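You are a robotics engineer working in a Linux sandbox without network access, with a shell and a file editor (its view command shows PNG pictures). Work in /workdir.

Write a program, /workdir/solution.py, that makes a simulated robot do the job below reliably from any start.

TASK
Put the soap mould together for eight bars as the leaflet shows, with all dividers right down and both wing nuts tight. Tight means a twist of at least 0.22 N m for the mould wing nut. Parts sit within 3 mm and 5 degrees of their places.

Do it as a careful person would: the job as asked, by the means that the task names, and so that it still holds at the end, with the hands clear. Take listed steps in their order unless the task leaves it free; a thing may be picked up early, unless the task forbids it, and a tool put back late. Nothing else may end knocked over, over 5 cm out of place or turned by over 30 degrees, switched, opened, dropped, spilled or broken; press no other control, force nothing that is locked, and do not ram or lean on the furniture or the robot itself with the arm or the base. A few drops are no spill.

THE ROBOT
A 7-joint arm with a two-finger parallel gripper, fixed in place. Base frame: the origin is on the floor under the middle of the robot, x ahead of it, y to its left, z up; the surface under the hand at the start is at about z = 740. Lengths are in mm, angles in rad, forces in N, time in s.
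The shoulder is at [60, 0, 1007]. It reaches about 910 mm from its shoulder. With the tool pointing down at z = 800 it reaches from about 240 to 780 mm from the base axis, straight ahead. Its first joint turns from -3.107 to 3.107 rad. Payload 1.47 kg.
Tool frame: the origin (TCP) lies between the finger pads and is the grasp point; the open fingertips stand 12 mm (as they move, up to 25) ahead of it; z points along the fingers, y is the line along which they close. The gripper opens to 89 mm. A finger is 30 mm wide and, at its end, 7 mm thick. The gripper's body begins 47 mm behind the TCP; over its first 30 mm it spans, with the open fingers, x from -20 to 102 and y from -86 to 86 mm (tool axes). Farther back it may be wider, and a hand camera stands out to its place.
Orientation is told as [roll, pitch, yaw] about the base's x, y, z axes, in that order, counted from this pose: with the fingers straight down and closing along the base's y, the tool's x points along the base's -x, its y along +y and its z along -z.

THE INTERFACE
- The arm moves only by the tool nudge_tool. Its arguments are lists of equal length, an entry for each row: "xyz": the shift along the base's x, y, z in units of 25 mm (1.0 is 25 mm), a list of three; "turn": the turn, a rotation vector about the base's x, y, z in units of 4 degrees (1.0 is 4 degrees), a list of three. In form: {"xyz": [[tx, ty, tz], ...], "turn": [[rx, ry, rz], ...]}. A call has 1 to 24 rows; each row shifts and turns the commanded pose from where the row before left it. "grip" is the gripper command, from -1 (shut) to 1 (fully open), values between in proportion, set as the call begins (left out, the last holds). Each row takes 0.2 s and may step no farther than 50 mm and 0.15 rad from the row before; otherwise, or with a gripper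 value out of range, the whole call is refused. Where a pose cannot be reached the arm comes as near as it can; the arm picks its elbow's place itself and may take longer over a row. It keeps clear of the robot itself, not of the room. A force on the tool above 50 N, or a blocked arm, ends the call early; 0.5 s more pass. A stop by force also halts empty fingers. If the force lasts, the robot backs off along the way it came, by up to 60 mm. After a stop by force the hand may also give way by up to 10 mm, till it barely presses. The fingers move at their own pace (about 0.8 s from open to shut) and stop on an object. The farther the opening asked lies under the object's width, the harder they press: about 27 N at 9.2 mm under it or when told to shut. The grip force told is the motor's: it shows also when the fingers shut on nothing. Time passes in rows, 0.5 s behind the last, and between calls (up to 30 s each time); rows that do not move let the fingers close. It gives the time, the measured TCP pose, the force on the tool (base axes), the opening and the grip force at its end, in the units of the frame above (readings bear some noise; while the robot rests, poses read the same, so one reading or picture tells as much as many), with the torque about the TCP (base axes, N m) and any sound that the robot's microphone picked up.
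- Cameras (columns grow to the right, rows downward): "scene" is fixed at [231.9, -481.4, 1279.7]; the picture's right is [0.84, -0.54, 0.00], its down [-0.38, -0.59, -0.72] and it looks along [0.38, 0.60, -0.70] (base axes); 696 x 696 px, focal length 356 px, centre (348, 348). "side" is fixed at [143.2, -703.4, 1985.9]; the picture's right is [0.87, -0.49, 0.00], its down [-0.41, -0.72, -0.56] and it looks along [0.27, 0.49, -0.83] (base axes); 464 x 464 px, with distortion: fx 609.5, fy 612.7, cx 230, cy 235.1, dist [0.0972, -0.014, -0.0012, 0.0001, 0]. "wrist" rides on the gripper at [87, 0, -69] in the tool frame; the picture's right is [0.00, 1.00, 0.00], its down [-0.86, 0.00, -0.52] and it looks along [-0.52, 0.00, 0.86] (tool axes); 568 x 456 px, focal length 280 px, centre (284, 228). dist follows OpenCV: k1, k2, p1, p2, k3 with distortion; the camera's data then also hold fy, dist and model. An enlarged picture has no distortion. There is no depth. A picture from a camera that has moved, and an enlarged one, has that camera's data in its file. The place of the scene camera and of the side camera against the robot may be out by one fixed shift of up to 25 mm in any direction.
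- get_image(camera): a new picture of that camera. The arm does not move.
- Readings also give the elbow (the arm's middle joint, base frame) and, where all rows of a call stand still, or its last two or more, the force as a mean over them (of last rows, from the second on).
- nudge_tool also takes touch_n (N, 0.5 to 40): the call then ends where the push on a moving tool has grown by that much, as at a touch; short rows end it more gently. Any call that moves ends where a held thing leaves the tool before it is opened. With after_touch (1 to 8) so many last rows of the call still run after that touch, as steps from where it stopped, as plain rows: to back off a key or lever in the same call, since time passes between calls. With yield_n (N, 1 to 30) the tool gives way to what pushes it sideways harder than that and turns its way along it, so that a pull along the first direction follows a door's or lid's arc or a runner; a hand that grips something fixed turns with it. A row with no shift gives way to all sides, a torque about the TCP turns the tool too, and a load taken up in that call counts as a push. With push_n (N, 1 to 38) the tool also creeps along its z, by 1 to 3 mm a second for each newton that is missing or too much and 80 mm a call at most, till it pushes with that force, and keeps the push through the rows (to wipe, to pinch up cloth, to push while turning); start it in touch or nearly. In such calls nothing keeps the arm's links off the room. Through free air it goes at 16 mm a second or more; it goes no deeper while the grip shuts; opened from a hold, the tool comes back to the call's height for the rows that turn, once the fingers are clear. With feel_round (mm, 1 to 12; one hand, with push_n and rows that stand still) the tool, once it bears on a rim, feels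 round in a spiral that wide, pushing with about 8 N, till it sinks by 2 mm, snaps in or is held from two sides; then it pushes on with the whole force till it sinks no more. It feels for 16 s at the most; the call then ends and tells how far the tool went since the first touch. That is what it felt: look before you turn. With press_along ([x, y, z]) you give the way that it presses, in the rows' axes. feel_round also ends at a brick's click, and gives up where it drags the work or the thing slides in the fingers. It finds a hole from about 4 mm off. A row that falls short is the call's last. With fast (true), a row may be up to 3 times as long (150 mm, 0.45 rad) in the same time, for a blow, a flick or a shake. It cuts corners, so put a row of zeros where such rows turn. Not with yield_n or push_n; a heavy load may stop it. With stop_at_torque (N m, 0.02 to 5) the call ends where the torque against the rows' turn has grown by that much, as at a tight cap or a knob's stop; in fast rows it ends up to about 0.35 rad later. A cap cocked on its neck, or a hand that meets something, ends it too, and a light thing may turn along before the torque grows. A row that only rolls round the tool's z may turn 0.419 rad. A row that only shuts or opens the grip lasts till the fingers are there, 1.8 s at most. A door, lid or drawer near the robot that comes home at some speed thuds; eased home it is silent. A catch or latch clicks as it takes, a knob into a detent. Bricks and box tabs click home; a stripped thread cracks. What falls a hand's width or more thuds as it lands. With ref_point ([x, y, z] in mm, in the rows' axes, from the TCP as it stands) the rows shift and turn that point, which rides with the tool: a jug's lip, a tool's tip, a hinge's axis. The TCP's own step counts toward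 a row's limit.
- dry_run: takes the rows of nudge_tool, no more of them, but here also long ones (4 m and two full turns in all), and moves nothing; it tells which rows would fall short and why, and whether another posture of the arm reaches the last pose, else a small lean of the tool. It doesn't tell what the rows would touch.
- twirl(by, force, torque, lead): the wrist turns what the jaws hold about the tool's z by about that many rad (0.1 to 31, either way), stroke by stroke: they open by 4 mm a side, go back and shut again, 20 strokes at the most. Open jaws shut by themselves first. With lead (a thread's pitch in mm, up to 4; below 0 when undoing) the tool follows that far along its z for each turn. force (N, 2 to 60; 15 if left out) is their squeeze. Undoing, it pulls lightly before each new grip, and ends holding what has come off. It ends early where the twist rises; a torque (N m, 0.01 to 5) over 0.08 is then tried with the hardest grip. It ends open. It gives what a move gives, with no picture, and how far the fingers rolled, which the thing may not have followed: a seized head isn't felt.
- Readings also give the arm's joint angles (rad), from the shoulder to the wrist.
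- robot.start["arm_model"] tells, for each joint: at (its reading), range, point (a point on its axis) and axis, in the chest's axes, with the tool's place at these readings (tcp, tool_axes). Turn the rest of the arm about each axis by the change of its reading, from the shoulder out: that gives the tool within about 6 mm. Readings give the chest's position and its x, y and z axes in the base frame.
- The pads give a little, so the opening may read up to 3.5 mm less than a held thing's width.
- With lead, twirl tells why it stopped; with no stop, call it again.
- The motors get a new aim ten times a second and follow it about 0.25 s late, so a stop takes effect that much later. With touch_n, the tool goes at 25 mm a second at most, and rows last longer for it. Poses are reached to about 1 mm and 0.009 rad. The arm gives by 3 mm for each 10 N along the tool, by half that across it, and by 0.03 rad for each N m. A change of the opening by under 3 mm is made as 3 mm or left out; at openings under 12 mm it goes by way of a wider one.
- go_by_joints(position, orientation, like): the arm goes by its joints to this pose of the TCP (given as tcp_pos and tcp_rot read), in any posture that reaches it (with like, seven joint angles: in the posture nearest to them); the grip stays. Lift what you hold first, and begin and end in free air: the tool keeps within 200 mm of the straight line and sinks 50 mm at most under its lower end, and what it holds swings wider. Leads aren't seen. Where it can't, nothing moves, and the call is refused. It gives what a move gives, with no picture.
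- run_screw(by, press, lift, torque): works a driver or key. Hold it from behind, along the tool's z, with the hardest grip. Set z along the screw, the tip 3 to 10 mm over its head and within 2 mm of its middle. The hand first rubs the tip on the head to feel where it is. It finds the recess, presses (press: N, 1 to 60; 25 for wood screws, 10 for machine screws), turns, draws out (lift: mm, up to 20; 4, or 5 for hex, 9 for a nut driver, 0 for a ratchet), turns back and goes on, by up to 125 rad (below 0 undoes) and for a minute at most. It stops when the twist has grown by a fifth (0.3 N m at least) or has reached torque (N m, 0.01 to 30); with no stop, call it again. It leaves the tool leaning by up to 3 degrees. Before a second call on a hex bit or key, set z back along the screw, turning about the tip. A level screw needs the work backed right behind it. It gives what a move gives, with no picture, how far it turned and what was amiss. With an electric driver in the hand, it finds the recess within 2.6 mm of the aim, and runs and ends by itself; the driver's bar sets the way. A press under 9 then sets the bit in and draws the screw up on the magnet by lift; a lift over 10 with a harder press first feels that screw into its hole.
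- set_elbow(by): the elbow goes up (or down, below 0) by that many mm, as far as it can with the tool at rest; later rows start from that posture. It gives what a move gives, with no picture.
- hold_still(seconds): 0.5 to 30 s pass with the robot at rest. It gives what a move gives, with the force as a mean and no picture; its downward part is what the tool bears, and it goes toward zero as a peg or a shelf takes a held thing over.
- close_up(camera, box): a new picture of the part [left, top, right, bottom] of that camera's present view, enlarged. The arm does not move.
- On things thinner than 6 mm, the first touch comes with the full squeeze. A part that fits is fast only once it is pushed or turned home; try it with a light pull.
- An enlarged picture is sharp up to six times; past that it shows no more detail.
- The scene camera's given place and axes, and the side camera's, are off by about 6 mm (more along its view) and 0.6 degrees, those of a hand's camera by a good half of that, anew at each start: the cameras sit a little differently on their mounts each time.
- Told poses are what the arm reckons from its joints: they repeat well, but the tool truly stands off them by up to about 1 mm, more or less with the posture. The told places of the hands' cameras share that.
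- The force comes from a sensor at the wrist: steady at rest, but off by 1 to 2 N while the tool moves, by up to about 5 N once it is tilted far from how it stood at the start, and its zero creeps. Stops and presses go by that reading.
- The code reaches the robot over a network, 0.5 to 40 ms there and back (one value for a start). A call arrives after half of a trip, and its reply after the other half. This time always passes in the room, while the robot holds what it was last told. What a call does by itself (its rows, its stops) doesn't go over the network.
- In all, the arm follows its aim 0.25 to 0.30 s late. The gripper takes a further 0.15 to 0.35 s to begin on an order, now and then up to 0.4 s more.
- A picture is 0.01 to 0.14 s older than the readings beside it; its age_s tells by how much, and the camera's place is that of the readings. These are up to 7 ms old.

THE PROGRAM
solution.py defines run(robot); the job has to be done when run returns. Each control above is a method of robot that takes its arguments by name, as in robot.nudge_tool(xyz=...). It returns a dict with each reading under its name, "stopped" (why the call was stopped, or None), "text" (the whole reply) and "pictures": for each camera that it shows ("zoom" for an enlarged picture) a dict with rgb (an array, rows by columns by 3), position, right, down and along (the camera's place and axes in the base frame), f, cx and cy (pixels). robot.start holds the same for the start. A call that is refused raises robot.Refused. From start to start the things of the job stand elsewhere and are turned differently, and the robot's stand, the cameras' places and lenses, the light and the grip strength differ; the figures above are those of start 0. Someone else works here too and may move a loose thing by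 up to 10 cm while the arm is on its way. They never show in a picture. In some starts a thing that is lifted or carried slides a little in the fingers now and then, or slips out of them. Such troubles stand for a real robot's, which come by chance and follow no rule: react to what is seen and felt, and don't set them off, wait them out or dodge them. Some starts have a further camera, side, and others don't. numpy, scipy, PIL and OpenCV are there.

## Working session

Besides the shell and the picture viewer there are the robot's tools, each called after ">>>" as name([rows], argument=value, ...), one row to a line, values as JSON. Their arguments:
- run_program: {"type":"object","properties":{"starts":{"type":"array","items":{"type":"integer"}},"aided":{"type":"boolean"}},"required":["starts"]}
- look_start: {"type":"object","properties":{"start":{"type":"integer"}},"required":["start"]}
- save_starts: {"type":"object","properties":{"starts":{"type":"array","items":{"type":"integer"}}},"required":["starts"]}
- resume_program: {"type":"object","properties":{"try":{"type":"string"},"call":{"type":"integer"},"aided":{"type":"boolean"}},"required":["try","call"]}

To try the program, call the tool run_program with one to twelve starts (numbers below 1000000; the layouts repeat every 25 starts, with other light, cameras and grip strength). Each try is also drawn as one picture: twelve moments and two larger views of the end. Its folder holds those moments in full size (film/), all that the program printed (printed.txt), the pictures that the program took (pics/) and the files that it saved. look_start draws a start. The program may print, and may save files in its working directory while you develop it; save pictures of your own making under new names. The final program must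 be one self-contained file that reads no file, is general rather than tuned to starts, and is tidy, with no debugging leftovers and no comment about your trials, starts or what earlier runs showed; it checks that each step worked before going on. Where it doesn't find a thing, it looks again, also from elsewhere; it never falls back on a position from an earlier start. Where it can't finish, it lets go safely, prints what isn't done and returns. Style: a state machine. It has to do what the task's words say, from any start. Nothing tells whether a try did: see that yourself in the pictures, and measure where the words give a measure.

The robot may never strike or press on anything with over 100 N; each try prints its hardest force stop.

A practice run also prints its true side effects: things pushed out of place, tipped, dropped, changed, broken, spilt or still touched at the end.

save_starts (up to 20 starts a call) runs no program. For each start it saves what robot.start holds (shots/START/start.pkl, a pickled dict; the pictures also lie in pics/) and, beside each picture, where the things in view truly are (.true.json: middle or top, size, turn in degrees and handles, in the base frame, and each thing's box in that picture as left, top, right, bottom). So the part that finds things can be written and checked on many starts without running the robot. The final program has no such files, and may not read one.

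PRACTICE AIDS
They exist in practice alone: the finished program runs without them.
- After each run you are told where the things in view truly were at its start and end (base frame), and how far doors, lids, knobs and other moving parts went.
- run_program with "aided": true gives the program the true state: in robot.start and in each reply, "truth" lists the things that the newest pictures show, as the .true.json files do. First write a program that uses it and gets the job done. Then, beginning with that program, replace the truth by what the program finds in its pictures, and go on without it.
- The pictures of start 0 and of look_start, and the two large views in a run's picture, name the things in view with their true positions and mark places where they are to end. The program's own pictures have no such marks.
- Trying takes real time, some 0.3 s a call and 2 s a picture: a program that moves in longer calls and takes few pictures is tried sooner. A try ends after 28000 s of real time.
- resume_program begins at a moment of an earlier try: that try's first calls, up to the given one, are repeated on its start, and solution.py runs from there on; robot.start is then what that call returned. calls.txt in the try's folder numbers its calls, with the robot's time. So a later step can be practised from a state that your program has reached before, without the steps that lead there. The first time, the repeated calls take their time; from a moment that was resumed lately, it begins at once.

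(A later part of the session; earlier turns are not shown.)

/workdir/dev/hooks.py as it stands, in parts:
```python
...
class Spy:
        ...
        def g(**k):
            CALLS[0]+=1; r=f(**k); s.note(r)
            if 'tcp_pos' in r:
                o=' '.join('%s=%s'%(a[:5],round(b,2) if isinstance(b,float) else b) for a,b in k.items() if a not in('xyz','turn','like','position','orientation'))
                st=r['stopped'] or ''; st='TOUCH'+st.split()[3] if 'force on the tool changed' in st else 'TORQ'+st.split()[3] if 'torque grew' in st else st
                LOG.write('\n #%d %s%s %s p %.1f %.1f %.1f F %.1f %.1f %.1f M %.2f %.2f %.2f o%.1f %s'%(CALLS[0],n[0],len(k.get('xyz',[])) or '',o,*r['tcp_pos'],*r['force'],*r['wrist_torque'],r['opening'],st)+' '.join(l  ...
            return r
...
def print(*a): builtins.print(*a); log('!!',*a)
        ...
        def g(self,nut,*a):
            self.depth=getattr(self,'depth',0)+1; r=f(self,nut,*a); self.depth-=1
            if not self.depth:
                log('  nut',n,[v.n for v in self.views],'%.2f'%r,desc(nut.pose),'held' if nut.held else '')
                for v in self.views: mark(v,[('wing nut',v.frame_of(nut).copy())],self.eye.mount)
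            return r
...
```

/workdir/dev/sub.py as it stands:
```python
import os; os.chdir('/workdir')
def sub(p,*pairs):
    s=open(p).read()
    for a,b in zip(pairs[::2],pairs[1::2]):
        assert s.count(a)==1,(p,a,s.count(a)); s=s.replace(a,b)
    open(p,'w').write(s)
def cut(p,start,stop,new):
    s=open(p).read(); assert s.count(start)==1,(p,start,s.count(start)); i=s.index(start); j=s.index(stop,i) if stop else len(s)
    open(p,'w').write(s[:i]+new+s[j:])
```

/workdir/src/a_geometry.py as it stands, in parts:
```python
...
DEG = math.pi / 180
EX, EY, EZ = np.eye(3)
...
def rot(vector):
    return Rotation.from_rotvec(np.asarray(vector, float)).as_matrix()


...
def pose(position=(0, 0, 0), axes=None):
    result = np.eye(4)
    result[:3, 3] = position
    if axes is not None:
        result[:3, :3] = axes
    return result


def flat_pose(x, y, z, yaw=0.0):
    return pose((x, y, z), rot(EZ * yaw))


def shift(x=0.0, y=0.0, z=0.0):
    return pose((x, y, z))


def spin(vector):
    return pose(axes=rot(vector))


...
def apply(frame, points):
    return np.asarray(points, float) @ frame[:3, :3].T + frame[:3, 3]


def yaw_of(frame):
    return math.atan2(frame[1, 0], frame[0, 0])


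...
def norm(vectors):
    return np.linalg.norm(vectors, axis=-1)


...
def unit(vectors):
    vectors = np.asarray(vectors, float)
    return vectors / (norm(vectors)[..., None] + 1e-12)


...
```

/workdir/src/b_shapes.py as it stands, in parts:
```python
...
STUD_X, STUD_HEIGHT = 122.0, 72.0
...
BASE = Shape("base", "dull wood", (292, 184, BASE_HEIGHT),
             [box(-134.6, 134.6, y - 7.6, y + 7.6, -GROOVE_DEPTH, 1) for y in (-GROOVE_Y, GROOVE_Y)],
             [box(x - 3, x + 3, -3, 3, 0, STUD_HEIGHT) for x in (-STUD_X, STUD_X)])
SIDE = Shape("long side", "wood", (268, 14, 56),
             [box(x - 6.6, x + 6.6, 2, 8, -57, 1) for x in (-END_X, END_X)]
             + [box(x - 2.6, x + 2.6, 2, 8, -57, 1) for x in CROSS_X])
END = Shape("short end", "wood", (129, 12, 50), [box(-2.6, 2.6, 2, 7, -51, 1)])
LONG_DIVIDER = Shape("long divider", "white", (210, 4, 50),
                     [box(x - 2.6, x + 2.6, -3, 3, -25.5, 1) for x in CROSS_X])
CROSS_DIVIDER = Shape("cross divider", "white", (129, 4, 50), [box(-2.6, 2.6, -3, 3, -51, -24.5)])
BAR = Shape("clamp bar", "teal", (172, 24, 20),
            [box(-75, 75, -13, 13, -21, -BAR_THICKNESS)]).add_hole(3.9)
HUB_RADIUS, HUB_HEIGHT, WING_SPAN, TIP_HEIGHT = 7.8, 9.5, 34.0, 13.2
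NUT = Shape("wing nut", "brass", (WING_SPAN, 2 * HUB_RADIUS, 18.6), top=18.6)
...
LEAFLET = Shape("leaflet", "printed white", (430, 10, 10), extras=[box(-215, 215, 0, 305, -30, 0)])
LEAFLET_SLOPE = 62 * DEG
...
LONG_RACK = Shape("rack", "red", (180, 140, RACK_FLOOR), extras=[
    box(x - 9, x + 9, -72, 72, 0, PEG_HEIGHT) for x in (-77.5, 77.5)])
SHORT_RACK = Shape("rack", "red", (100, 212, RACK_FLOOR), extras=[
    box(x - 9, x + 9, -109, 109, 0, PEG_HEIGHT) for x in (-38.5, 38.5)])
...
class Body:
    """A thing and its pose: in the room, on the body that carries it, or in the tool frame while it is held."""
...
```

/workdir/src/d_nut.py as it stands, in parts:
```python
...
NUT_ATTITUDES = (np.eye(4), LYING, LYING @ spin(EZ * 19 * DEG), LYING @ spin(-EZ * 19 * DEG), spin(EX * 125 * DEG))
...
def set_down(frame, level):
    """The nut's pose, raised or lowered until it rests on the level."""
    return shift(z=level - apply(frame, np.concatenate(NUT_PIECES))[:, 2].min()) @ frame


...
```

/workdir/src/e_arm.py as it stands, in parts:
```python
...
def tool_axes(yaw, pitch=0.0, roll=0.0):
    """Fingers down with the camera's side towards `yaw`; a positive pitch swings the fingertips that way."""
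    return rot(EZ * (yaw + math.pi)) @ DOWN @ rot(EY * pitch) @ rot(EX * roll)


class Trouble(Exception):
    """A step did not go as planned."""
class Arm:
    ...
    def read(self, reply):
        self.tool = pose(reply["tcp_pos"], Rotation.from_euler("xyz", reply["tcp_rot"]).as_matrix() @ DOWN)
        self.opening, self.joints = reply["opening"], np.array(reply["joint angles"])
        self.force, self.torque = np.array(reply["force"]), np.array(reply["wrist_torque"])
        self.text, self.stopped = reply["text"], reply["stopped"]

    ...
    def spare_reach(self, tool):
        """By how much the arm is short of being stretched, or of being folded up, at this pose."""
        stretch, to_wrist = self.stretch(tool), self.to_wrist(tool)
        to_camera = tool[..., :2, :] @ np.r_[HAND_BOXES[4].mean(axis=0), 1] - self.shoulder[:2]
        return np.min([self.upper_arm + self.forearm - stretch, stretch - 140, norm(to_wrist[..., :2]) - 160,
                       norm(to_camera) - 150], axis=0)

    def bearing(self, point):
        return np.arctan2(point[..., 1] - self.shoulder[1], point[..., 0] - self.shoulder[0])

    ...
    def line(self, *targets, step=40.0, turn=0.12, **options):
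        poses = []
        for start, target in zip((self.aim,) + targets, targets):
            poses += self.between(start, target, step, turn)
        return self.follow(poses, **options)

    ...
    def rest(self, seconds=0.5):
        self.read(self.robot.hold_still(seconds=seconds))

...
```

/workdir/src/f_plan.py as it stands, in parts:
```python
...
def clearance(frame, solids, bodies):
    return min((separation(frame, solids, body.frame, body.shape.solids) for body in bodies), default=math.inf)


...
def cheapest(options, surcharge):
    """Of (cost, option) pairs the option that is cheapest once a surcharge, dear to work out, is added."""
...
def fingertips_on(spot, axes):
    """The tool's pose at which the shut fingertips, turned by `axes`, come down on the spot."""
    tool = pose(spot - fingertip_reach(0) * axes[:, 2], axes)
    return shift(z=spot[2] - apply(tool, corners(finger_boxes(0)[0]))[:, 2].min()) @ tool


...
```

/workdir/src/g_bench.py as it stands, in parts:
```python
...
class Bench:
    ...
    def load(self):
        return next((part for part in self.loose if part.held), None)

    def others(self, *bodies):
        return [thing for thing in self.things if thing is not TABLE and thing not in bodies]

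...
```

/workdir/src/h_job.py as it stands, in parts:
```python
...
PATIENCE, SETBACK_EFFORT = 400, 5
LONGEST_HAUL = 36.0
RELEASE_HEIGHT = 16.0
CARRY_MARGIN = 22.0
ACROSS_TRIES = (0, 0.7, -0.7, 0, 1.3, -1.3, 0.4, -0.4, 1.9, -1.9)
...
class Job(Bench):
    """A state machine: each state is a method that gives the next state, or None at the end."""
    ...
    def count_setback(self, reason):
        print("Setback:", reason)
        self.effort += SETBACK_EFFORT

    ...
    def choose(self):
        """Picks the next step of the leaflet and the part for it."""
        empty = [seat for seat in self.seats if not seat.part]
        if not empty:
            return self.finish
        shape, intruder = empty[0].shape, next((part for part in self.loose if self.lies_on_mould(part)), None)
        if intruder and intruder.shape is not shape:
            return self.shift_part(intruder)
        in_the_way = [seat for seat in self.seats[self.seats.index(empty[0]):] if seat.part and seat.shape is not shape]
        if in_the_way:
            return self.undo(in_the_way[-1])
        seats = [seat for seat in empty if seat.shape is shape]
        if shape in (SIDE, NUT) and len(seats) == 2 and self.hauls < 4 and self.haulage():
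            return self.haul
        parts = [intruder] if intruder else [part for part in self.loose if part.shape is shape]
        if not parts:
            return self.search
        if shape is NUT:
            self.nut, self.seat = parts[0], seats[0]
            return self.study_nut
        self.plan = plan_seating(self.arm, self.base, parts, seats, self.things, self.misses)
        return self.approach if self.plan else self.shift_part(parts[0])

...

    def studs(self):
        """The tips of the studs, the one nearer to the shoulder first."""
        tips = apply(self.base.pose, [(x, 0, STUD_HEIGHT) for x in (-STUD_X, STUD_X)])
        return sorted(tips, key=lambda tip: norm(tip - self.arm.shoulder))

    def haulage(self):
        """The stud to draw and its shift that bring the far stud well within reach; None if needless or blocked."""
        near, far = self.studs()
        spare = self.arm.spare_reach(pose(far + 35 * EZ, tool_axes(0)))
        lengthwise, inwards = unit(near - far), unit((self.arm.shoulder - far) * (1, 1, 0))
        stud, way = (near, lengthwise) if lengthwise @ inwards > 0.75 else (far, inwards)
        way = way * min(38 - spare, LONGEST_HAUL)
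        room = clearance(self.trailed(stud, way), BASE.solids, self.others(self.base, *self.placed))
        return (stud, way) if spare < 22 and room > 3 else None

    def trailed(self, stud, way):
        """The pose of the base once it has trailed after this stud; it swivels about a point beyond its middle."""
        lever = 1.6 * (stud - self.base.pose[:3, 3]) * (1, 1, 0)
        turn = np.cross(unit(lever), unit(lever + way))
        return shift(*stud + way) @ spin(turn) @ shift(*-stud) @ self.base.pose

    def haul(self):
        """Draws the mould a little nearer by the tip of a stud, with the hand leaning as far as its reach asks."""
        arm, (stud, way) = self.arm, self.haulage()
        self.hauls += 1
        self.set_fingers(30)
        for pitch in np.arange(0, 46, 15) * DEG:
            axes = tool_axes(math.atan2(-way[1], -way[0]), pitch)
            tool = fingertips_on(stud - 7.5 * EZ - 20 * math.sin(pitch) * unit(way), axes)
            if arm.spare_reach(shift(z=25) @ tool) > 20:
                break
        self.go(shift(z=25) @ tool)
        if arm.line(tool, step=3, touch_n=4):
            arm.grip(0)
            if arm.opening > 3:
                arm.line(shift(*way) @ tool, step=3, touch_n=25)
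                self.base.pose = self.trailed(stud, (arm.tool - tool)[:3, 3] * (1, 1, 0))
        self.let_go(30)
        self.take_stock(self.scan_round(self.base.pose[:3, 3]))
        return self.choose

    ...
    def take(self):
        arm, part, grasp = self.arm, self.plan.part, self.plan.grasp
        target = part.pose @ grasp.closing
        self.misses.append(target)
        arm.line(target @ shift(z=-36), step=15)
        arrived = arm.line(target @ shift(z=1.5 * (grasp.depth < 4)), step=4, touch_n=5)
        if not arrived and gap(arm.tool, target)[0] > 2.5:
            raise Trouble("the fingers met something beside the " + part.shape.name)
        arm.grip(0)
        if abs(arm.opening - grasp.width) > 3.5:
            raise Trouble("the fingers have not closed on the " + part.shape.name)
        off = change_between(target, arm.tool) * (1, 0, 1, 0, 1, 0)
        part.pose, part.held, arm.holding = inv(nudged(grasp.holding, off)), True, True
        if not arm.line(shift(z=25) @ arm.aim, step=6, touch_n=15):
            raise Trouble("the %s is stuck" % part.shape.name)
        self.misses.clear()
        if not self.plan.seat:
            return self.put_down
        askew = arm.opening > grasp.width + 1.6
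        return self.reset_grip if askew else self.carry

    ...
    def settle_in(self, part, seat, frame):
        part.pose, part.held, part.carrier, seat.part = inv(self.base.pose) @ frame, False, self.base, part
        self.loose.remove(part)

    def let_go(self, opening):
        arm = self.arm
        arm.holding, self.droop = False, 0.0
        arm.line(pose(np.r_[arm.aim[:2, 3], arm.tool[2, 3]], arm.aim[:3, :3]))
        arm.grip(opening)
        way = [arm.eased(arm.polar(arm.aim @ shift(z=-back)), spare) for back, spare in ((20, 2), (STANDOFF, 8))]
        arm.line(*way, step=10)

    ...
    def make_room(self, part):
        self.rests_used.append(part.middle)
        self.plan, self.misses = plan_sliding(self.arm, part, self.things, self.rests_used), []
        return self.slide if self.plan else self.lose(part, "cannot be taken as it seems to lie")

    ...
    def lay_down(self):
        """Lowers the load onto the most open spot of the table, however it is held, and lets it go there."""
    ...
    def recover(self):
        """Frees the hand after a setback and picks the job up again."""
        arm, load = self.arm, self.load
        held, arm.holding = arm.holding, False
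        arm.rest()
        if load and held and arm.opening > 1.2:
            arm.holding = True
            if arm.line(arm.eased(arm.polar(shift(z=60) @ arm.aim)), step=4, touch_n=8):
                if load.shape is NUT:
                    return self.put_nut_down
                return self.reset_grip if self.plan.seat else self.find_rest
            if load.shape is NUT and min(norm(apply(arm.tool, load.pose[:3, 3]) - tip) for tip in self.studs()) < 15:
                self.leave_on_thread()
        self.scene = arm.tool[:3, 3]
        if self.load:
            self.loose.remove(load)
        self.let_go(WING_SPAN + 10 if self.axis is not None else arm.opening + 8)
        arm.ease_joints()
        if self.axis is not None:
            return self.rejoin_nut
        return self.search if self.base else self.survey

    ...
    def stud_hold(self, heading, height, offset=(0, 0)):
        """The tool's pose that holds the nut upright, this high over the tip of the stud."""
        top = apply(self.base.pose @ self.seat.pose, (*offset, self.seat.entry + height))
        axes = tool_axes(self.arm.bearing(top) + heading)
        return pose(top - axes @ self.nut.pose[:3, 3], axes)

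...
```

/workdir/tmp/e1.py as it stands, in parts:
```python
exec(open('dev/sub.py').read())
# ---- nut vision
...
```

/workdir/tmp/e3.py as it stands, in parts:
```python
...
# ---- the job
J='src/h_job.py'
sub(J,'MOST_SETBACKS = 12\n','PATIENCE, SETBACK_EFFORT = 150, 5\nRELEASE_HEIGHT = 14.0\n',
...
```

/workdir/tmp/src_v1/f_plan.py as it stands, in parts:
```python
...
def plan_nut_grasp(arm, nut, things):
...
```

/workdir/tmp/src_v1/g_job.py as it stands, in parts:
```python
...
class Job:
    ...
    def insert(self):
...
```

```bash
cd /workdir && cat > /tmp/t5.py <<'EOF'
import json,glob,pickle,numpy as np
for s in range(25):
    things={}
    for f in glob.glob(f'shots/{s}/pics/*.true.json'):
        for t in json.load(open(f))['things']: things[(t['name'],tuple(t['centre']))]=t
    if not things: continue
    T=list(things.values()); g=lambda n:[t for t in T if n in t['name']]
    ld=g('long divider')[0]['centre']; sh=np.array([ld[0]-535,ld[1]-332,0])
    d=lambda t:'(%d,%d,%d|%d%s)'%(*(np.array(t['centre'])-sh),t['yaw'],' t%d'%t['tilt'] if t['tilt'] else '')
    print(s,sh[:2],'B',*map(d,g('base')),'S',*map(d,g('side')),'C',*map(d,g('bar')),'N',*map(d,g('nut')),'L',*map(d,g('leaf')))
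EOF
python3 /tmp/t5.py
```

```text
0 [ 0. 50.] B (529,29,786|-11) S (409,405,772|-46 t2) (627,198,768|178) C (742,242,750|-3) (740,-339,750|76) N (533,-512,748|54 t90) (550,-427,748|-15 t90) L
1 [0. 0.] B (590,-1,786|30) S (729,339,768|-100) (381,279,772|-152 t2) C (636,307,750|-93) (708,-234,750|-165) N (530,-491,748|10 t90) (477,-424,749|20) L
2 [0. 0.] B (586,31,786|-87) S (485,332,774|-90) (354,214,768|-118) C (780,247,750|19) (672,-227,750|-84) N (395,-508,748|-56 t90) (600,-423,748|-49 t90) L
3 [ 50. 100.] B (468,-16,786|178) S (387,250,768|-97) (585,332,774|90) C (733,111,750|-17) (708,-253,750|70) N (547,-494,748|-18 t90) (547,-395,747|-167 t90) L
4 [  0. -50.] B (566,74,786|-175) S (298,290,768|73) (585,332,774|90) C (723,390,750|-34) (735,-284,750|106) N (439,-404,748|-69 t90) (514,-436,748|-3 t90) L
5 [0. 0.] B (602,12,786|-5) S (435,448,768|-120) (379,68,768|-105) C (767,226,750|74) (845,-190,750|20) N (345,-333,748|177 t90) (398,-301,748|9 t90) L
6 [0. 0.] B (546,3,786|89) S (286,143,768|-67) (585,332,774|90) C (671,317,750|-74) (695,-182,750|103) N (441,-416,748|148 t90) (583,-480,748|-19 t90) L
7 [ 0. 50.] B (395,-23,786|-24) S (409,162,768|-1) (409,366,768|-119) C (759,338,750|16) (722,-367,750|-124) N (487,-459,748|-21 t90) (589,-437,748|143 t90) L
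8 [  0. 200.] B (484,0,786|-167) S (402,168,768|-175) (585,332,774|90) C (740,208,750|56) (664,-296,750|73) N (319,-440,748|-46 t90) (731,-461,748|-88 t90) L
9 [ 0. 50.] B (446,34,786|4) S (435,356,768|-90) (585,332,774|90) C (673,267,750|-86) (825,-287,750|-151) N (311,-424,748|-107 t90) (345,-304,748|-106 t90) L
10 [  0. 100.] B (457,17,786|-168) S (392,312,768|-55) (585,332,774|90) C (756,299,750|-139) (711,-261,750|2) N (502,-463,748|96 t90) (684,-355,748|130 t90) L
11 [0. 0.] B (655,-10,786|8) S (406,245,768|-101) (585,332,774|90) C (712,243,750|-21) (718,-301,750|-137) N (464,-431,748|-34 t90) (541,-472,749|-21) L
12 [0. 0.] B (646,3,786|91) S (421,393,751|-75 t93) (585,332,774|90) C (718,323,750|118) (710,-291,750|-119) N (366,-452,748|64 t90) (613,-433,748|38 t90) L
13 [ 50. -50.] B (501,68,786|-3) S (397,318,772|30 t2) (585,332,774|90) C (705,369,750|-87) (716,-286,750|-89) N (399,-418,748|-44 t90) (445,-402,748|-98 t90) L
14 [0. 0.] B (480,64,786|1) S (783,342,768|76) (585,332,774|90) C (684,290,750|-79) (758,-403,750|175) N (481,-457,748|107 t90) (589,-486,748|-30 t90) L
15 [0. 0.] B (550,2,786|88) S (388,304,768|-83) (585,332,774|90) C (689,239,750|32) (758,-292,750|-145) N (388,-409,748|-64 t90) (657,-457,748|136 t90) L
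16 [  0. -50.] B (481,7,786|56) S (407,342,768|-99) (753,55,768|100) C (715,362,750|19) (765,-193,750|94) N (478,-421,748|32 t90) (467,-510,748|138 t90) L
17 [0. 0.] B (587,-22,786|2) S (628,145,768|-6) (585,332,774|90) C (702,305,750|49) (764,-251,750|-79) N (371,-299,749|-33) (619,-421,748|115 t90) L
18 [0. 0.] B (619,3,786|-139) S (485,332,774|-90) (364,319,768|-52) C (726,419,750|-26) (683,-333,750|-67) N (411,-394,748|-31 t90) (555,-484,748|93 t90) L
19 [  50. -100.] B (676,55,786|-20) S (485,332,774|-90) (367,152,768|-59) C (689,345,750|66) (746,-203,750|-66) N (309,-347,748|142 t90) (382,-208,748|85 t90) L
20 [  0. 100.] B (406,5,786|-23) S (485,332,774|-90) (684,15,768|56) C (759,343,750|23) (697,-291,750|-129) N (381,-284,748|143 t90) (633,-444,748|-6 t90) L
21 [ 0. 50.] B (628,9,786|-26) S (485,332,774|-90) (408,87,768|-84) C (733,283,750|-25) (670,-261,750|95) N (323,-436,748|175 t90) (476,-466,748|-33 t90) L
22 [0. 0.] B (608,39,786|-20) S (485,332,774|-90) (585,332,774|90) C (732,357,750|66) (732,-209,750|-14) N (557,-518,748|36 t90) (696,-338,749|23) L
23 [0. 0.] B (700,-4,786|-92) S (378,343,768|-134) (585,332,774|90) C (703,236,750|148) (764,-360,750|-34) N (382,-438,748|-96 t90) (553,-399,748|-80 t90) L
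24 [0. 0.] B (586,12,786|10) S (485,332,774|-90) (592,297,775|80) C (791,273,750|176) (674,-372,750|67) N (354,-483,748|-62 t90) (517,-533,748|-161 t90) L
```

```bash
cd /workdir && cat > /tmp/e.py <<'EOF'
exec(open('dev/sub.py').read())
sub('src/h_job.py','''        if shape in (SIDE, NUT) and len(seats) == 2 and self.hauls < 4 and self.haulage():
''','''        if len(empty) > 1 and self.hauls < 6 and self.haulage():
''','''LONGEST_HAUL = 36.0
''','''LONGEST_HAUL = 36.0
FIRM_PULL = 38.0
''','''            raise Trouble("the %s is stuck" % part.shape.name)
''','''            arm.line(shift(z=48) @ arm.aim, step=2, touch_n=FIRM_PULL)
            raise Trouble("the %s has been wedged" % part.shape.name)
''','''        try:
            if self.load:
                self.lay_down()
            self.let_go(WING_SPAN + 20)
        except Exception as trouble:
            print("The hand may not be clear:", trouble)
''','''        for _ in range(4):
            try:
                if self.load:
                    self.lay_down()
                self.let_go(WING_SPAN + 20)
                return
            except Exception as trouble:
                self.count_setback(trouble)
        print("The hand may not be clear.")
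''')
EOF
python3 /tmp/e.py; cat > dev/sim.py <<'EOF'
# offline planning test on synthetic layouts, with perfect execution
import glob,sys,pickle,time,types
exec(''.join(open(f).read() for f in sorted(glob.glob('/workdir/src/[a-y]_*.py'))))
START=pickle.load(open('/workdir/shots/0/start.pkl','rb'))
def layout(seed):
    r=np.random.default_rng(seed); j=Job(types.SimpleNamespace(start=START))
    bx=r.uniform(385,730)
    sh=[(0,0),(0,50),(0,100),(0,-50),(50,-50),(50,-100),(50,100),(0,200),(0,0)][r.integers(9)]; S=shift(*sh)
    F=lambda x,y,z,a:S@flat_pose(x,y,z,a*DEG)
    j.fixtures+=[Body(LONG_RACK,F(535,332,746,90)),Body(SHORT_RACK,F(535,-275,746,0))]
    j.loose=[Body(END,F(535,-187,796,180)),Body(END,F(535,-363,796,0)),Body(LONG_DIVIDER,F(535,332,796,90))]+[Body(CROSS_DIVIDER,F(535,y,796,0)) for y in(-231,-275,-319)]
    def free(shape,gen,m=4):
        for _ in range(3000):
            f=gen()
            if clearance(f,shape.hull,j.others())>m: return Body(shape,f)
        raise RuntimeError
    inr=[r.random()<.25,r.random()<.55]
    for k in (0,1):
        if inr[k]: j.loose.append(Body(SIDE,F(485+100*k,332,802,-90+180*k)))
    j.base=free(BASE,lambda:F(bx,r.uniform(-30,80),761,r.uniform(-180,180)))
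    for k in (0,1):
        if not inr[k]: j.loose.append(free(SIDE,lambda:F(r.uniform(285,790),r.uniform(10,450),796,r.uniform(-180,180))))
    for y in (290,-285): j.loose.append(free(BAR,lambda:F(r.uniform(630,830),y+r.uniform(-130,130),760,r.uniform(-180,180))))
    j.fixtures.append(free(LEAFLET,lambda:F(r.uniform(750,900),r.uniform(-90,110),740,-90+r.uniform(-12,12))@spin(EX*LEAFLET_SLOPE),0))
    for k in (0,1): j.loose.append(free(NUT,lambda:set_down(F(r.uniform(305,735),r.uniform(-535,-210),740,r.uniform(-180,180))@NUT_ATTITUDES[int(r.random()<.85)],740),15))
    return j
def d(f): return '(%d,%d|%d)'%(*f[:2,3],yaw_of(f)/DEG)
def play(seed):
    j=layout(seed); notes=[]; j.count_setback=lambda w:notes.append(str(w)); b0=d(j.base.pose); n=0
    for _ in range(40):
        if len(j.placed)>n: n=len(j.placed); j.rests_used=[]
        s=j.choose().__name__
        if s=='finish': return True,notes,b0,j
        if s=='haul': j.base.pose=j.trailed(*j.haulage()); j.hauls+=1; notes.append('h%d'%n)
        elif s=='approach':
            p=j.plan
            if p.seat: j.settle_in(p.part,p.seat,j.base.pose@p.seat.pose)
            else: notes.append('rest:'+p.part.shape.name[:9]+d(p.part.pose)); p.part.pose=p.rest[-1]; j.rests_used.append(p.part.middle)
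        elif s=='slide':
            p=j.plan; notes.append('SLIDE:'+p.part.shape.name+d(p.part.pose)); p.part.pose=shift(*p.way[-1])@p.part.pose
            if sum('SLIDE' in x for x in notes)>2: break
        elif s=='study_nut':
            nut=j.nut
            if not plan_nut_grasp(j.arm,nut,j.things,[]):
                s=j.make_room(nut).__name__; notes.append('NUT-'+s+d(nut.pose))
                if s!='slide': break
                nut.pose=shift(*j.plan.way[-1])@nut.pose; continue
            nut.pose=shift(z=22)@spin(EX*math.pi)
            sp=min(j.arm.spare_reach(j.stud_hold(h*DEG,z)) for h in(-115,-60,0,60,110) for z in (8,-10))
            if sp<10: notes.append('STUD spare %.0f'%sp); break
            j.settle_in(nut,j.seat,j.base.pose@j.seat.pose)
        else: notes.append(s); break
    return False,notes,b0+'->'+d(j.base.pose),j
if __name__=='__main__':
    for seed in range(*map(int,sys.argv[1:])):
        t=time.time()
        try: ok,notes,b,j=play(seed)
        except RuntimeError: continue
        print(seed,'ok' if ok else 'FAIL',b,'%.0fs'%(time.time()-t),*notes,flush=True)
EOF
export OMP_NUM_THREADS=1; (timeout 500 python3 dev/sim.py 0 400 2 > tmp/s0.txt 2>&1 &  timeout 500 python3 dev/sim.py 1 400 2 > tmp/s1.txt 2>&1; wait); cat tmp/s0.txt tmp/s1.txt | wc -l; cat tmp/s0.txt tmp/s1.txt | grep -E "FAIL|SLIDE|NUT|rest|Error" | cut -c1-220
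```

```text
328
0 ok (654,9|148) 3s h2 NUT-slide(756,-468|25)
4 FAIL (710,236|-44)->(674,246|-64) 15s h0 h0 SLIDE:long side(585,532|89) SLIDE:long side(429,532|89) SLIDE:long side(429,502|89)
6 ok (620,-79|172) 3s NUT-slide(739,-467|-67)
10 FAIL (714,126|-131)->(667,72|-131) 5s h0 h0 SLIDE:long side(768,473|-58) SLIDE:long side(762,311|-58) STUD spare 9
16 FAIL (580,238|-172)->(580,238|-172) 4s a clamp bar cannot be taken as it seems to lie search
22 ok (561,-79|175) 3s NUT-slide(779,-433|-2)
24 FAIL (548,132|25)->(548,132|25) 4s a clamp bar cannot be taken as it seems to lie search
26 FAIL (604,9|17)->(604,9|17) 3s rest:long side(821,188|-107) a wing nut cannot be taken as it seems to lie NUT-search(763,-532|72)
30 FAIL (516,156|132)->(516,156|132) 4s a clamp bar cannot be taken as it seems to lie search
32 FAIL (440,245|170)->(440,245|170) 5s SLIDE:long side(773,505|118) SLIDE:long side(689,541|118) SLIDE:long side(677,571|118)
36 ok (447,-4|3) 3s SLIDE:long side(738,368|-57)
38 FAIL (552,172|-165)->(552,172|-165) 6s rest:long side(748,468|-12) SLIDE:long side(774,345|-51) SLIDE:long side(696,459|-51) SLIDE:long side(654,513|-51)
42 ok (702,-119|171) 8s h0 h0 h0 SLIDE:clamp bar(828,311|-62) SLIDE:clamp bar(754,-392|-111)
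44 FAIL (427,187|128)->(427,187|128) 2s a long side cannot be taken as it seems to lie search
46 ok (697,122|-149) 5s h0 h0 h0 SLIDE:clamp bar(818,388|111)
50 FAIL (706,96|52)->(706,96|52) 4s a clamp bar cannot be taken as it seems to lie search
52 ok (597,130|168) 3s rest:long side(762,504|-9)
60 ok (496,14|18) 4s SLIDE:long side(773,396|-38)
62 ok (645,-53|153) 5s h0 SLIDE:clamp bar(843,267|113)
64 FAIL (710,264|-149)->(586,191|-149) 4s h0 h0 h0 h0 a clamp bar cannot be taken as it seems to lie search
68 ok (602,-65|9) 4s SLIDE:long side(767,310|91)
72 FAIL (724,-51|-68)->(708,-37|-77) 4s h1 a clamp bar cannot be taken as it seems to lie search
76 FAIL (713,-71|-68)->(713,-71|-68) 4s a clamp bar cannot be taken as it seems to lie search
78 ok (529,60|25) 5s SLIDE:clamp bar(772,394|132)
94 ok (467,6|-85) 6s SLIDE:long side(775,229|110) SLIDE:clamp bar(811,371|110)
98 FAIL (760,79|-54)->(716,103|-80) 12s h0 h0 h0 SLIDE:long side(635,432|89) SLIDE:long side(479,432|89) SLIDE:long side(479,462|89)
102 ok (490,-4|-13) 4s rest:long side(837,365|-121) NUT-slide(747,-471|48)
108 FAIL (680,-3|-152)->(680,-3|-152) 1s STUD spare -14
110 FAIL (756,-103|135)->(704,-53|135) 5s h0 h0 SLIDE:clamp bar(808,-401|76) STUD spare -28
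112 ok (475,78|-1) 6s SLIDE:long side(752,225|-67) SLIDE:clamp bar(824,272|115)
118 FAIL (756,-71|-166)->(616,-104|-166) 4s h0 h0 h0 h0 a clamp bar cannot be taken as it seems to lie search
128 FAIL (662,126|-31)->(635,142|-31) 4s h0 a clamp bar cannot be taken as it seems to lie search
136 FAIL (478,-38|2)->(478,-38|2) 10s SLIDE:clamp bar(841,-379|-124) SLIDE:clamp bar(715,-571|-124) SLIDE:clamp bar(697,-595|-124)
142 ok (442,4|146) 3s rest:long side(810,323|72)
144 ok (658,102|-153) 3s h0 rest:long side(760,472|-1)
150 ok (436,-54|83) 3s NUT-slide(774,-411|30) NUT-slide(715,-536|-117)
154 FAIL (636,-30|-151)->(636,-30|-151) 3s NUT-slide(748,-468|46) a wing nut cannot be taken as it seems to lie NUT-search(755,-581|173)
162 ok (409,-29|34) 2s NUT-slide(715,-483|9)
170 FAIL (706,-109|170)->(607,-92|170) 1s h0 h0 h0 a wing nut cannot be taken as it seems to lie NUT-search(731,-591|21)
172 ok (493,122|-46) 4s SLIDE:clamp bar(823,337|94)
174 FAIL (702,-17|14)->(632,-35|14) 6s h0 h0 SLIDE:long side(774,404|124) SLIDE:long side(660,404|124) SLIDE:long side(642,428|124)
176 FAIL (748,-39|-50)->(725,-11|-50) 6s h0 SLIDE:long side(824,217|-61) SLIDE:long side(692,331|-61) STUD spare -34
180 FAIL (633,-110|9)->(611,-114|9) 2s h0 a wing nut cannot be taken as it seems to lie NUT-search(700,-630|-155)
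182 ok (442,56|-75) 3s SLIDE:long side(777,45|-85)
186 ok (573,37|163) 3s rest:long side(729,391|144)
194 ok (683,121|164) 5s h0 h0 SLIDE:clamp bar(667,501|126)
196 ok (689,-67|-175) 4s h0 h0 SLIDE:long side(771,369|118)
198 ok (660,56|144) 3s h0 SLIDE:long side(757,289|-69)
206 ok (732,168|-141) 3s h0 h0 h0 rest:long side(763,488|45)
208 FAIL (714,271|104)->(682,249|114) 12s h0 h0 h0 SLIDE:long side(585,532|89) SLIDE:long side(429,532|89) SLIDE:long side(429,502|89)
210 ok (684,-84|-13) 5s h0 h0 SLIDE:long side(808,315|133) NUT-slide(715,-564|137)
212 ok (582,196|89) 3s SLIDE:long side(777,347|-69)
218 FAIL (723,-12|-86)->(723,-12|-86) 14s SLIDE:long side(488,77|83) SLIDE:long side(458,47|83) SLIDE:long side(428,47|83)
220 FAIL (742,-93|93)->(729,-83|83) 8s h0 SLIDE:long side(769,284|-98) SLIDE:long side(781,242|-98) SLIDE:long side(799,266|-98)
224 ok (621,-51|153) 2s NUT-slide(756,-494|-83)
226 FAIL (616,237|-141)->(588,214|-141) 7s h0 SLIDE:long side(775,480|-30) SLIDE:long side(745,498|-30) a clamp bar cannot be taken as it seems to lie search
228 FAIL (663,-85|166)->(611,-73|166) 2s h0 h0 a wing nut cannot be taken as it seems to lie NUT-search(752,-563|15)
230 FAIL (387,214|152)->(387,214|152) 2s a long side cannot be taken as it seems to lie search
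236 FAIL (670,13|35)->(670,13|35) 2s STUD spare 1
240 ok (612,-22|-156) 3s NUT-slide(708,-556|-89)
250 ok (505,87|12) 4s SLIDE:clamp bar(844,281|-75)
252 FAIL (579,19|21)->(579,19|21) 9s rest:long side(759,420|85) a clamp bar cannot be taken as it seems to lie search
256 FAIL (682,86|-54)->(682,86|-54) 4s a clamp bar cannot be taken as it seems to lie search
264 FAIL (565,-22|-130)->(565,-22|-130) 4s SLIDE:long side(825,-19|-74) a wing nut cannot be taken as it seems to lie NUT-search(718,-574|99)
268 ok (717,66|77) 2s h0 NUT-slide(732,-493|-26)
270 ok (569,152|-70) 5s SLIDE:clamp bar(712,454|118)
272 ok (534,46|162) 5s SLIDE:long side(732,468|-24) SLIDE:long side(492,594|-24)
274 ok (721,82|53) 5s h0 h0 SLIDE:clamp bar(732,456|117)
280 FAIL (779,12|-26)->(746,28|-26) 12s h0 SLIDE:short end(585,-413|0) SLIDE:short end(501,-467|0) SLIDE:short end(471,-467|0)
282 FAIL (650,-66|0)->(614,-66|0) 4s h0 a clamp bar cannot be taken as it seems to lie search
290 ok (570,-17|9) 4s SLIDE:long side(820,197|82) NUT-slide(694,-573|-98)
296 ok (614,116|-44) 5s SLIDE:clamp bar(825,397|104)
298 FAIL (613,-19|39)->(613,-19|39) 5s a clamp bar cannot be taken as it seems to lie search
300 FAIL (666,122|70)->(666,122|70) 4s a clamp bar cannot be taken as it seems to lie search
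302 ok (647,191|-91) 11s SLIDE:long side(749,515|-15) SLIDE:clamp bar(782,384|134)
308 FAIL (671,97|-153)->(671,97|-153) 14s SLIDE:long side(782,450|98) rest:long side(710,408|98) SLIDE:clamp bar(844,293|98) STUD spare -20
1 ok (611,104|-27) 9s SLIDE:clamp bar(745,464|-70)
3 ok (414,30|-24) 8s SLIDE:clamp bar(784,-357|74)
15 FAIL (673,132|-127)->(673,132|-127) 2s a long side cannot be taken as it seems to lie search
29 FAIL (452,-115|-172)->(452,-115|-172) 2s a wing nut cannot be taken as it seems to lie NUT-search(695,-582|57)
37 FAIL (677,-94|-17)->(612,-73|-17) 1s h0 h0 a wing nut cannot be taken as it seems to lie NUT-search(685,-633|-61)
41 FAIL (714,263|-54)->(678,257|-65) 2s h0 h0 h0 a long side cannot be taken as it seems to lie search
45 FAIL (632,126|100)->(632,126|100) 4s a clamp bar cannot be taken as it seems to lie search
47 ok (690,-57|128) 5s h0 h1 SLIDE:clamp bar(822,-230|-110)
49 FAIL (510,242|-175)->(510,242|-175) 2s a long side cannot be taken as it seems to lie search
53 FAIL (438,81|59)->(438,81|59) 4s a clamp bar cannot be taken as it seems to lie search
55 FAIL (722,124|91)->(713,116|98) 12s h0 SLIDE:long side(635,432|89) SLIDE:long side(479,432|89) SLIDE:long side(479,462|89)
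57 FAIL (621,213|-123)->(621,213|-123) 2s a long side cannot be taken as it seems to lie search
59 ok (637,70|170) 5s h0 SLIDE:clamp bar(840,-288|-92) NUT-slide(780,-428|-73)
61 FAIL (564,117|179)->(564,117|179) 2s a long side cannot be taken as it seems to lie search
65 FAIL (451,-26|34)->(451,-26|34) 4s a clamp bar cannot be taken as it seems to lie search
67 FAIL (577,-64|-24)->(577,-64|-24) 2s a wing nut cannot be taken as it seems to lie NUT-search(731,-583|-81)
71 ok (522,-57|-163) 2s NUT-slide(736,-520|162)
75 ok (458,122|90) 5s SLIDE:long side(753,476|132) SLIDE:long side(555,578|132)
77 FAIL (706,-94|-39)->(635,-37|-39) 2s h0 h0 h5 a wing nut cannot be taken as it seems to lie NUT-search(732,-582|-57)
79 FAIL (702,179|-134)->(676,154|-134) 1s h0 STUD spare -26
83 FAIL (544,-42|-90)->(544,-42|-90) 1s a wing nut cannot be taken as it seems to lie NUT-search(720,-571|-161)
99 FAIL (609,137|24)->(609,137|24) 6s SLIDE:long side(822,256|-94) SLIDE:long side(792,88|-94) SLIDE:long side(792,118|-94)
101 ok (760,102|152) 5s h0 h0 h0 h0 SLIDE:clamp bar(794,361|-52)
111 FAIL (488,154|-140)->(488,154|-140) 2s a long side cannot be taken as it seems to lie search
113 FAIL (459,120|179)->(459,120|179) 4s a clamp bar cannot be taken as it seems to lie search
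117 ok (686,126|-71) 5s SLIDE:clamp bar(799,432|-63)
125 ok (678,-18|100) 3s SLIDE:long side(682,393|-64)
127 ok (456,-95|30) 7s SLIDE:long side(819,268|-83) SLIDE:clamp bar(871,246|110)
129 ok (517,105|105) 4s SLIDE:clamp bar(779,414|-53)
133 FAIL (721,35|-94)->(721,35|-94) 10s SLIDE:long side(739,423|-157) SLIDE:long side(499,507|-157) SLIDE:long side(469,501|-157)
135 FAIL (574,269|1)->(574,269|1) 4s a clamp bar cannot be taken as it seems to lie search
137 FAIL (681,121|-8)->(609,132|-8) 5s h1 h1 SLIDE:long side(789,362|101) a clamp bar cannot be taken as it seems to lie search
141 FAIL (689,129|36)->(659,108|36) 1s h0 STUD spare -5
143 FAIL (577,147|137)->(577,147|137) 4s a clamp bar cannot be taken as it seems to lie search
145 ok (592,0|97) 2s NUT-slide(718,-506|-81)
147 FAIL (776,5|-78)->(736,8|-88) 14s h0 h0 h0 SLIDE:long side(385,265|-35) SLIDE:long side(355,265|-35) SLIDE:long side(355,295|-35)
161 FAIL (596,-65|-117)->(596,-65|-117) 2s a wing nut cannot be taken as it seems to lie NUT-search(731,-559|107)
165 FAIL (544,264|-137)->(544,264|-137) 5s rest:long side(768,488|179) a clamp bar cannot be taken as it seems to lie search
171 FAIL (470,160|17)->(470,160|17) 2s a long side cannot be taken as it seems to lie search
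173 FAIL (458,107|48)->(458,107|48) 2s a long side cannot be taken as it seems to lie search
177 ok (552,6|146) 3s SLIDE:long side(782,162|-74)
183 FAIL (713,54|88)->(713,54|88) 9s SLIDE:long side(757,420|140) SLIDE:long side(523,546|140) SLIDE:long side(325,474|140)
187 ok (522,-36|27) 6s SLIDE:clamp bar(822,-381|57) NUT-slide(655,-579|-94)
189 FAIL (552,185|-170)->(552,185|-170) 4s a clamp bar cannot be taken as it seems to lie search
193 ok (559,177|16) 3s rest:long side(676,600|90)
195 ok (396,86|-118) 7s SLIDE:long side(767,369|104) SLIDE:clamp bar(826,373|106)
197 ok (707,205|138) 5s h0 h0 rest:clamp bar(762,566|-132)
203 ok (654,4|130) 5s SLIDE:clamp bar(806,-366|-136)
205 ok (748,-33|-131) 5s h0 h0 h0 SLIDE:clamp bar(868,224|-90)
209 ok (533,-46|75) 6s SLIDE:clamp bar(865,175|98) NUT-slide(754,-435|113)
215 ok (699,77|-152) 7s h0 h0 rest:long side(683,493|-175) SLIDE:clamp bar(809,349|105)
217 ok (681,7|146) 7s h0 h0 rest:long side(760,361|68) SLIDE:clamp bar(825,296|-70)
221 ok (591,-47|150) 8s SLIDE:long side(837,151|-54) SLIDE:clamp bar(848,268|100)
223 FAIL (740,-3|-106)->(726,-13|-96) 10s h0 SLIDE:long side(823,191|0) SLIDE:long side(763,179|0) SLIDE:long side(523,149|0)
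225 FAIL (642,-57|146)->(627,-47|146) 2s h0 a wing nut cannot be taken as it seems to lie NUT-search(709,-588|-60)
227 ok (556,76|169) 5s SLIDE:clamp bar(811,377|-64)
233 ok (417,-6|-2) 5s SLIDE:clamp bar(805,373|103)
245 FAIL (525,-26|-2)->(525,-26|-2) 2s a wing nut cannot be taken as it seems to lie NUT-search(724,-565|88)
247 FAIL (646,117|-61)->(646,117|-61) 4s a clamp bar cannot be taken as it seems to lie search
249 FAIL (712,64|147)->(682,84|147) 1s h1 STUD spare -9
261 FAIL (553,-92|76)->(553,-92|76) 2s a wing nut cannot be taken as it seems to lie NUT-search(668,-598|-39)
265 ok (543,158|-114) 5s SLIDE:clamp bar(808,307|-57)
269 ok (542,-56|18) 3s NUT-slide(737,-520|-93)
277 ok (612,135|23) 5s SLIDE:clamp bar(765,394|-69)
283 FAIL (692,162|2)->(595,158|2) 4s h0 h0 h0 a clamp bar cannot be taken as it seems to lie search
285 FAIL (449,-44|147)->(449,-44|147) 2s a wing nut cannot be taken as it seems to lie NUT-search(706,-578|-68)
287 FAIL (728,-43|160)->(626,-6|160) 2s h0 h0 h1 a wing nut cannot be taken as it seems to lie NUT-search(736,-588|-146)
293 FAIL (673,-62|-37)->(645,-40|-37) 2s h0 a wing nut cannot be taken as it seems to lie NUT-search(706,-576|-75)
295 ok (433,-57|-64) 4s SLIDE:clamp bar(801,362|-81)
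297 ok (460,85|-169) 6s rest:long side(787,331|147) SLIDE:clamp bar(828,401|-66)
301 ok (523,117|83) 3s SLIDE:long side(783,351|92)
303 FAIL (458,259|-141)->(458,259|-141) 5s SLIDE:long side(750,455|124) a clamp bar cannot be taken as it seems to lie search
305 ok (681,172|6) 5s h0 h0 h0 SLIDE:clamp bar(811,-276|66)
307 FAIL (653,-15|120)->(653,-15|120) 6s SLIDE:long side(815,168|-97) SLIDE:long side(833,144|-97) SLIDE:long side(833,192|-97)
313 FAIL (602,82|168)->(602,82|168) 6s SLIDE:long side(754,374|-74) a clamp bar cannot be taken as it seems to lie search
321 FAIL (612,81|144)->(612,81|144) 2s a long side cannot be taken as it seems to lie search
323 FAIL (531,136|163)->(531,136|163) 5s a clamp bar cannot be taken as it seems to lie search
327 ok (654,5|-146) 4s h0 rest:long side(808,334|81)
329 FAIL (467,220|76)->(467,220|76) 3s a long side cannot be taken as it seems to lie search
339 ok (535,-108|29) 4s NUT-slide(692,-548|11)
```

```bash
cd /workdir && grep -n "studs()" src/*.py; cat dev/x20.py; cat > /tmp/e.py <<'EOF'
exec(open('dev/sub.py').read())
cut('src/h_job.py','    def studs(self):','    def trailed(self','''    def studs(self):
        return apply(self.base.pose, [(x, 0, STUD_HEIGHT) for x in (-STUD_X, STUD_X)])

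    def overreach(self, frame):
        """By how much the studs and the long sides of a mould at this pose are farther out than is easy to work at."""
        places = [(x, y, STUD_HEIGHT + 35) for x, y in ((-STUD_X, 0), (STUD_X, 0), (0, -60), (0, 60))]
        tools = np.array([pose(place, tool_axes(self.arm.bearing(place))) for place in apply(frame, places)])
        return np.maximum(38 - self.arm.spare_reach(tools), 0)

    def haulage(self):
        """The stud to draw and its shift that bring the mould best within reach; None if needless or blocked."""
        now, around, options = self.overreach(self.base.pose), self.others(self.base, *self.placed), []
        if now.max() < 16:
            return None
        least_room = min(3, clearance(self.base.pose, BASE.solids, around))
        for stud, turn, length in itertools.product(self.studs(), range(-90, 91, 15), HAUL_LENGTHS):
            way = -length * rot(EZ * (self.arm.bearing(stud) + turn * DEG))[:, 0]
            gain = norm(now) - norm(self.overreach(self.trailed(stud, way)))
            pushing = max(way @ unit((self.base.pose[:3, 3] - stud) * (1, 1, 0)), 0)
            if gain > 4:
                options.append((0.1 * length + 0.3 * pushing - gain, (stud, way)))

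        def blockage(option):
            return 0 if clearance(self.trailed(*option), BASE.solids, around) >= least_room else math.inf
        return cheapest(options, blockage)

''')
sub('src/h_job.py','LONGEST_HAUL = 36.0','HAUL_LENGTHS = (12, 24, 36)',
'''            axes = tool_axes(math.atan2(-way[1], -way[0]), pitch)
            tool = fingertips_on(stud - 7.5 * EZ - 20 * math.sin(pitch) * unit(way), axes)
''','''            axes = tool_axes(arm.bearing(stud), pitch)
            tool = fingertips_on(stud - 7.5 * EZ + axes[:, 2] * (20, 20, 0), axes)
''','self.hauls < 6','self.hauls < 8')
sub('dev/sim.py','''            if clearance(f,shape.hull,j.others())>m: return Body(shape,f)''','''            if clearance(f,shape.hull,j.others())>m and norm(f[:2,3]-(60,0))<{BAR:840,SIDE:820,NUT:785,BASE:695}.get(shape,1e9): return Body(shape,f)''')
EOF
python3 /tmp/e.py; export OMP_NUM_THREADS=1; (timeout 560 python3 dev/sim.py 0 400 2 > tmp/s0.txt 2>&1 &  timeout 560 python3 dev/sim.py 1 400 2 > tmp/s1.txt 2>&1; wait); cat tmp/s0.txt tmp/s1.txt | wc -l; cat tmp/s[01].txt | grep -c "SLIDE"; cat tmp/s0.txt tmp/s1.txt | grep -E "FAIL|Error" | cut -c1-200
```

```text
src/h_job.py:108:        near, far = self.studs()
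src/h_job.py:565:            if load.shape is NUT and min(norm(apply(arm.tool, load.pose[:3, 3]) - tip) for tip in self.studs()) < 15:

# staged tests: push the mould outwards before the nuts; fake a slide once for each shape
_wl=Bench.watch_load
FAKED=set()
def watch_load(self):
    _wl(self)
    key=(self.load.shape.name,bool(self.plan.seat))
    if key not in FAKED and self.load.shape is not END:
        FAKED.add(key); log('FAKE SLIDE'); self.slides+=1; self.mistrust_hold(); raise Trouble("faked slide")
Bench.watch_load=watch_load
_choose=Job.choose
PUSHED=[]
def choose(self):
    if len(self.placed)==10 and not PUSHED:
        PUSHED.append(1); h=self.haulage
        for k in range(3):
            far=self.studs()[1] if k==0 else max(self.studs(),key=lambda s:norm(s-self.arm.shoulder))
            out=unit((far-self.arm.shoulder)*(1,1,0))
            if norm((far-self.arm.shoulder)[:2])>745: break
            arm=self.arm; self.set_fingers(30)
            tool=fingertips_on(far-7.5*EZ+20*math.sin(30*DEG)*out,tool_axes(math.atan2(out[1],out[0]),30*DEG))
            self.go(shift(z=25)@tool); arm.line(tool,step=3,touch_n=4); arm.grip(0); arm.line(shift(*40*out)@tool,step=3,touch_n=25)
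            self.base.pose=self.trailed(far,(arm.tool-tool)[:3,3]*(1,1,0)); self.let_go(30); self.take_stock(self.scan_round(self.base.pose[:3,3]))
            log('PUSHED',desc(self.base.pose))
    return _choose(self)
Job.choose=choose
265
53
252 FAIL (579,19|21)->(579,19|21) 16s rest:long side(759,420|85) a clamp bar cannot be taken as it seems to lie search
49 FAIL (510,242|-175)->(510,242|-175) 9s SLIDE:long side(708,464|133) SLIDE:long side(738,452|133) SLIDE:long side(732,482|133)
99 FAIL (609,137|24)->(609,137|24) 10s SLIDE:long side(822,256|-94) SLIDE:long side(786,16|-94) SLIDE:long side(774,-25|-94)
135 FAIL (574,269|1)->(574,269|1) 18s SLIDE:clamp bar(644,601|123) SLIDE:clamp bar(692,493|123) SLIDE:clamp bar(716,475|123)
137 FAIL (681,121|-8)->(616,112|0) 9s h0 h0 SLIDE:long side(789,362|101) SLIDE:long side(759,380|101) SLIDE:long side(753,410|101)
143 FAIL (577,147|137)->(577,147|137) 10s SLIDE:long side(709,434|-70) SLIDE:long side(739,290|-70) SLIDE:long side(757,254|-70)
165 FAIL (544,264|-137)->(544,264|-137) 10s SLIDE:long side(737,444|-36) SLIDE:long side(719,468|-36) SLIDE:long side(719,498|-36)
```

```bash
cd /workdir && cat > /tmp/t6.py <<'EOF'
import sys,json; sys.path.insert(0,'/workdir/dev')
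from sim import *
SH={'long mould side':SIDE,'short mould end':END,'long divider':LONG_DIVIDER,'cross divider':CROSS_DIVIDER,'teal clamp bar':BAR}
for s in range(25):
    things={}
    for f in glob.glob(f'shots/{s}/pics/*.true.json'):
        for t in json.load(open(f))['things']: things[(t['name'],tuple(t['centre']))]=t
    j=Job(types.SimpleNamespace(start=START))
    for t in things.values():
        c=t['centre']
        if t['name'] in SH: sh=SH[t['name']]; j.loose.append(Body(sh,flat_pose(c[0],c[1],c[2]+sh.size[2]/2,t['yaw']*DEG)))
        if t['name']=='long divider': j.fixtures+=[Body(LONG_RACK,flat_pose(c[0],c[1],746,90*DEG)),Body(SHORT_RACK,flat_pose(c[0],c[1]-607,746,0))]
        if 'base' in t['name']: j.base=Body(BASE,flat_pose(c[0],c[1],761,t['yaw']*DEG))
    o=j.overreach(j.base.pose); out=[d(j.base.pose)]
    for k in range(2):
        while j.haulage():
            st,w=j.haulage(); j.base.pose=j.trailed(st,w); out.append('%s%s>%s'%(st[:2].round(),w[:2].round(),d(j.base.pose)))
        j.loose=[p for p in j.loose if p.shape is not SIDE]; out.append('|')
    if o.max()>0: print(s,o.round(),*out,j.overreach(j.base.pose).round())
EOF
python3 /tmp/t6.py; awk 'length>120' src/*.py; ./mk dev/x0.py
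```

```text
11 [ 0. 38.  0.  0.] (655,-10|8) [534. -27.][-35.  -7.]>(619,-16|8) | | [0. 3. 0. 0.]
19 [  0. 107.   0.   9.] (726,-45|-19) [611.  -3.][-35.  10.]>(691,-34|-19) [577.   6.][-26.  25.]>(663,-16|-23) [775. -64.][-11.  -5.]>(654,-16|-25) | [545.  37.][-35.   7.]>(621,-5|-23) | [0. 0. 0. 0.]
21 [0. 1. 0. 0.] (628,59|-26) | | [0. 1. 0. 0.]
23 [ 0.  0.  0. 23.] (700,-4|-92) [ 696. -126.][-36.  -2.]>(685,-9|-102) | | [0. 0. 0. 7.]
```

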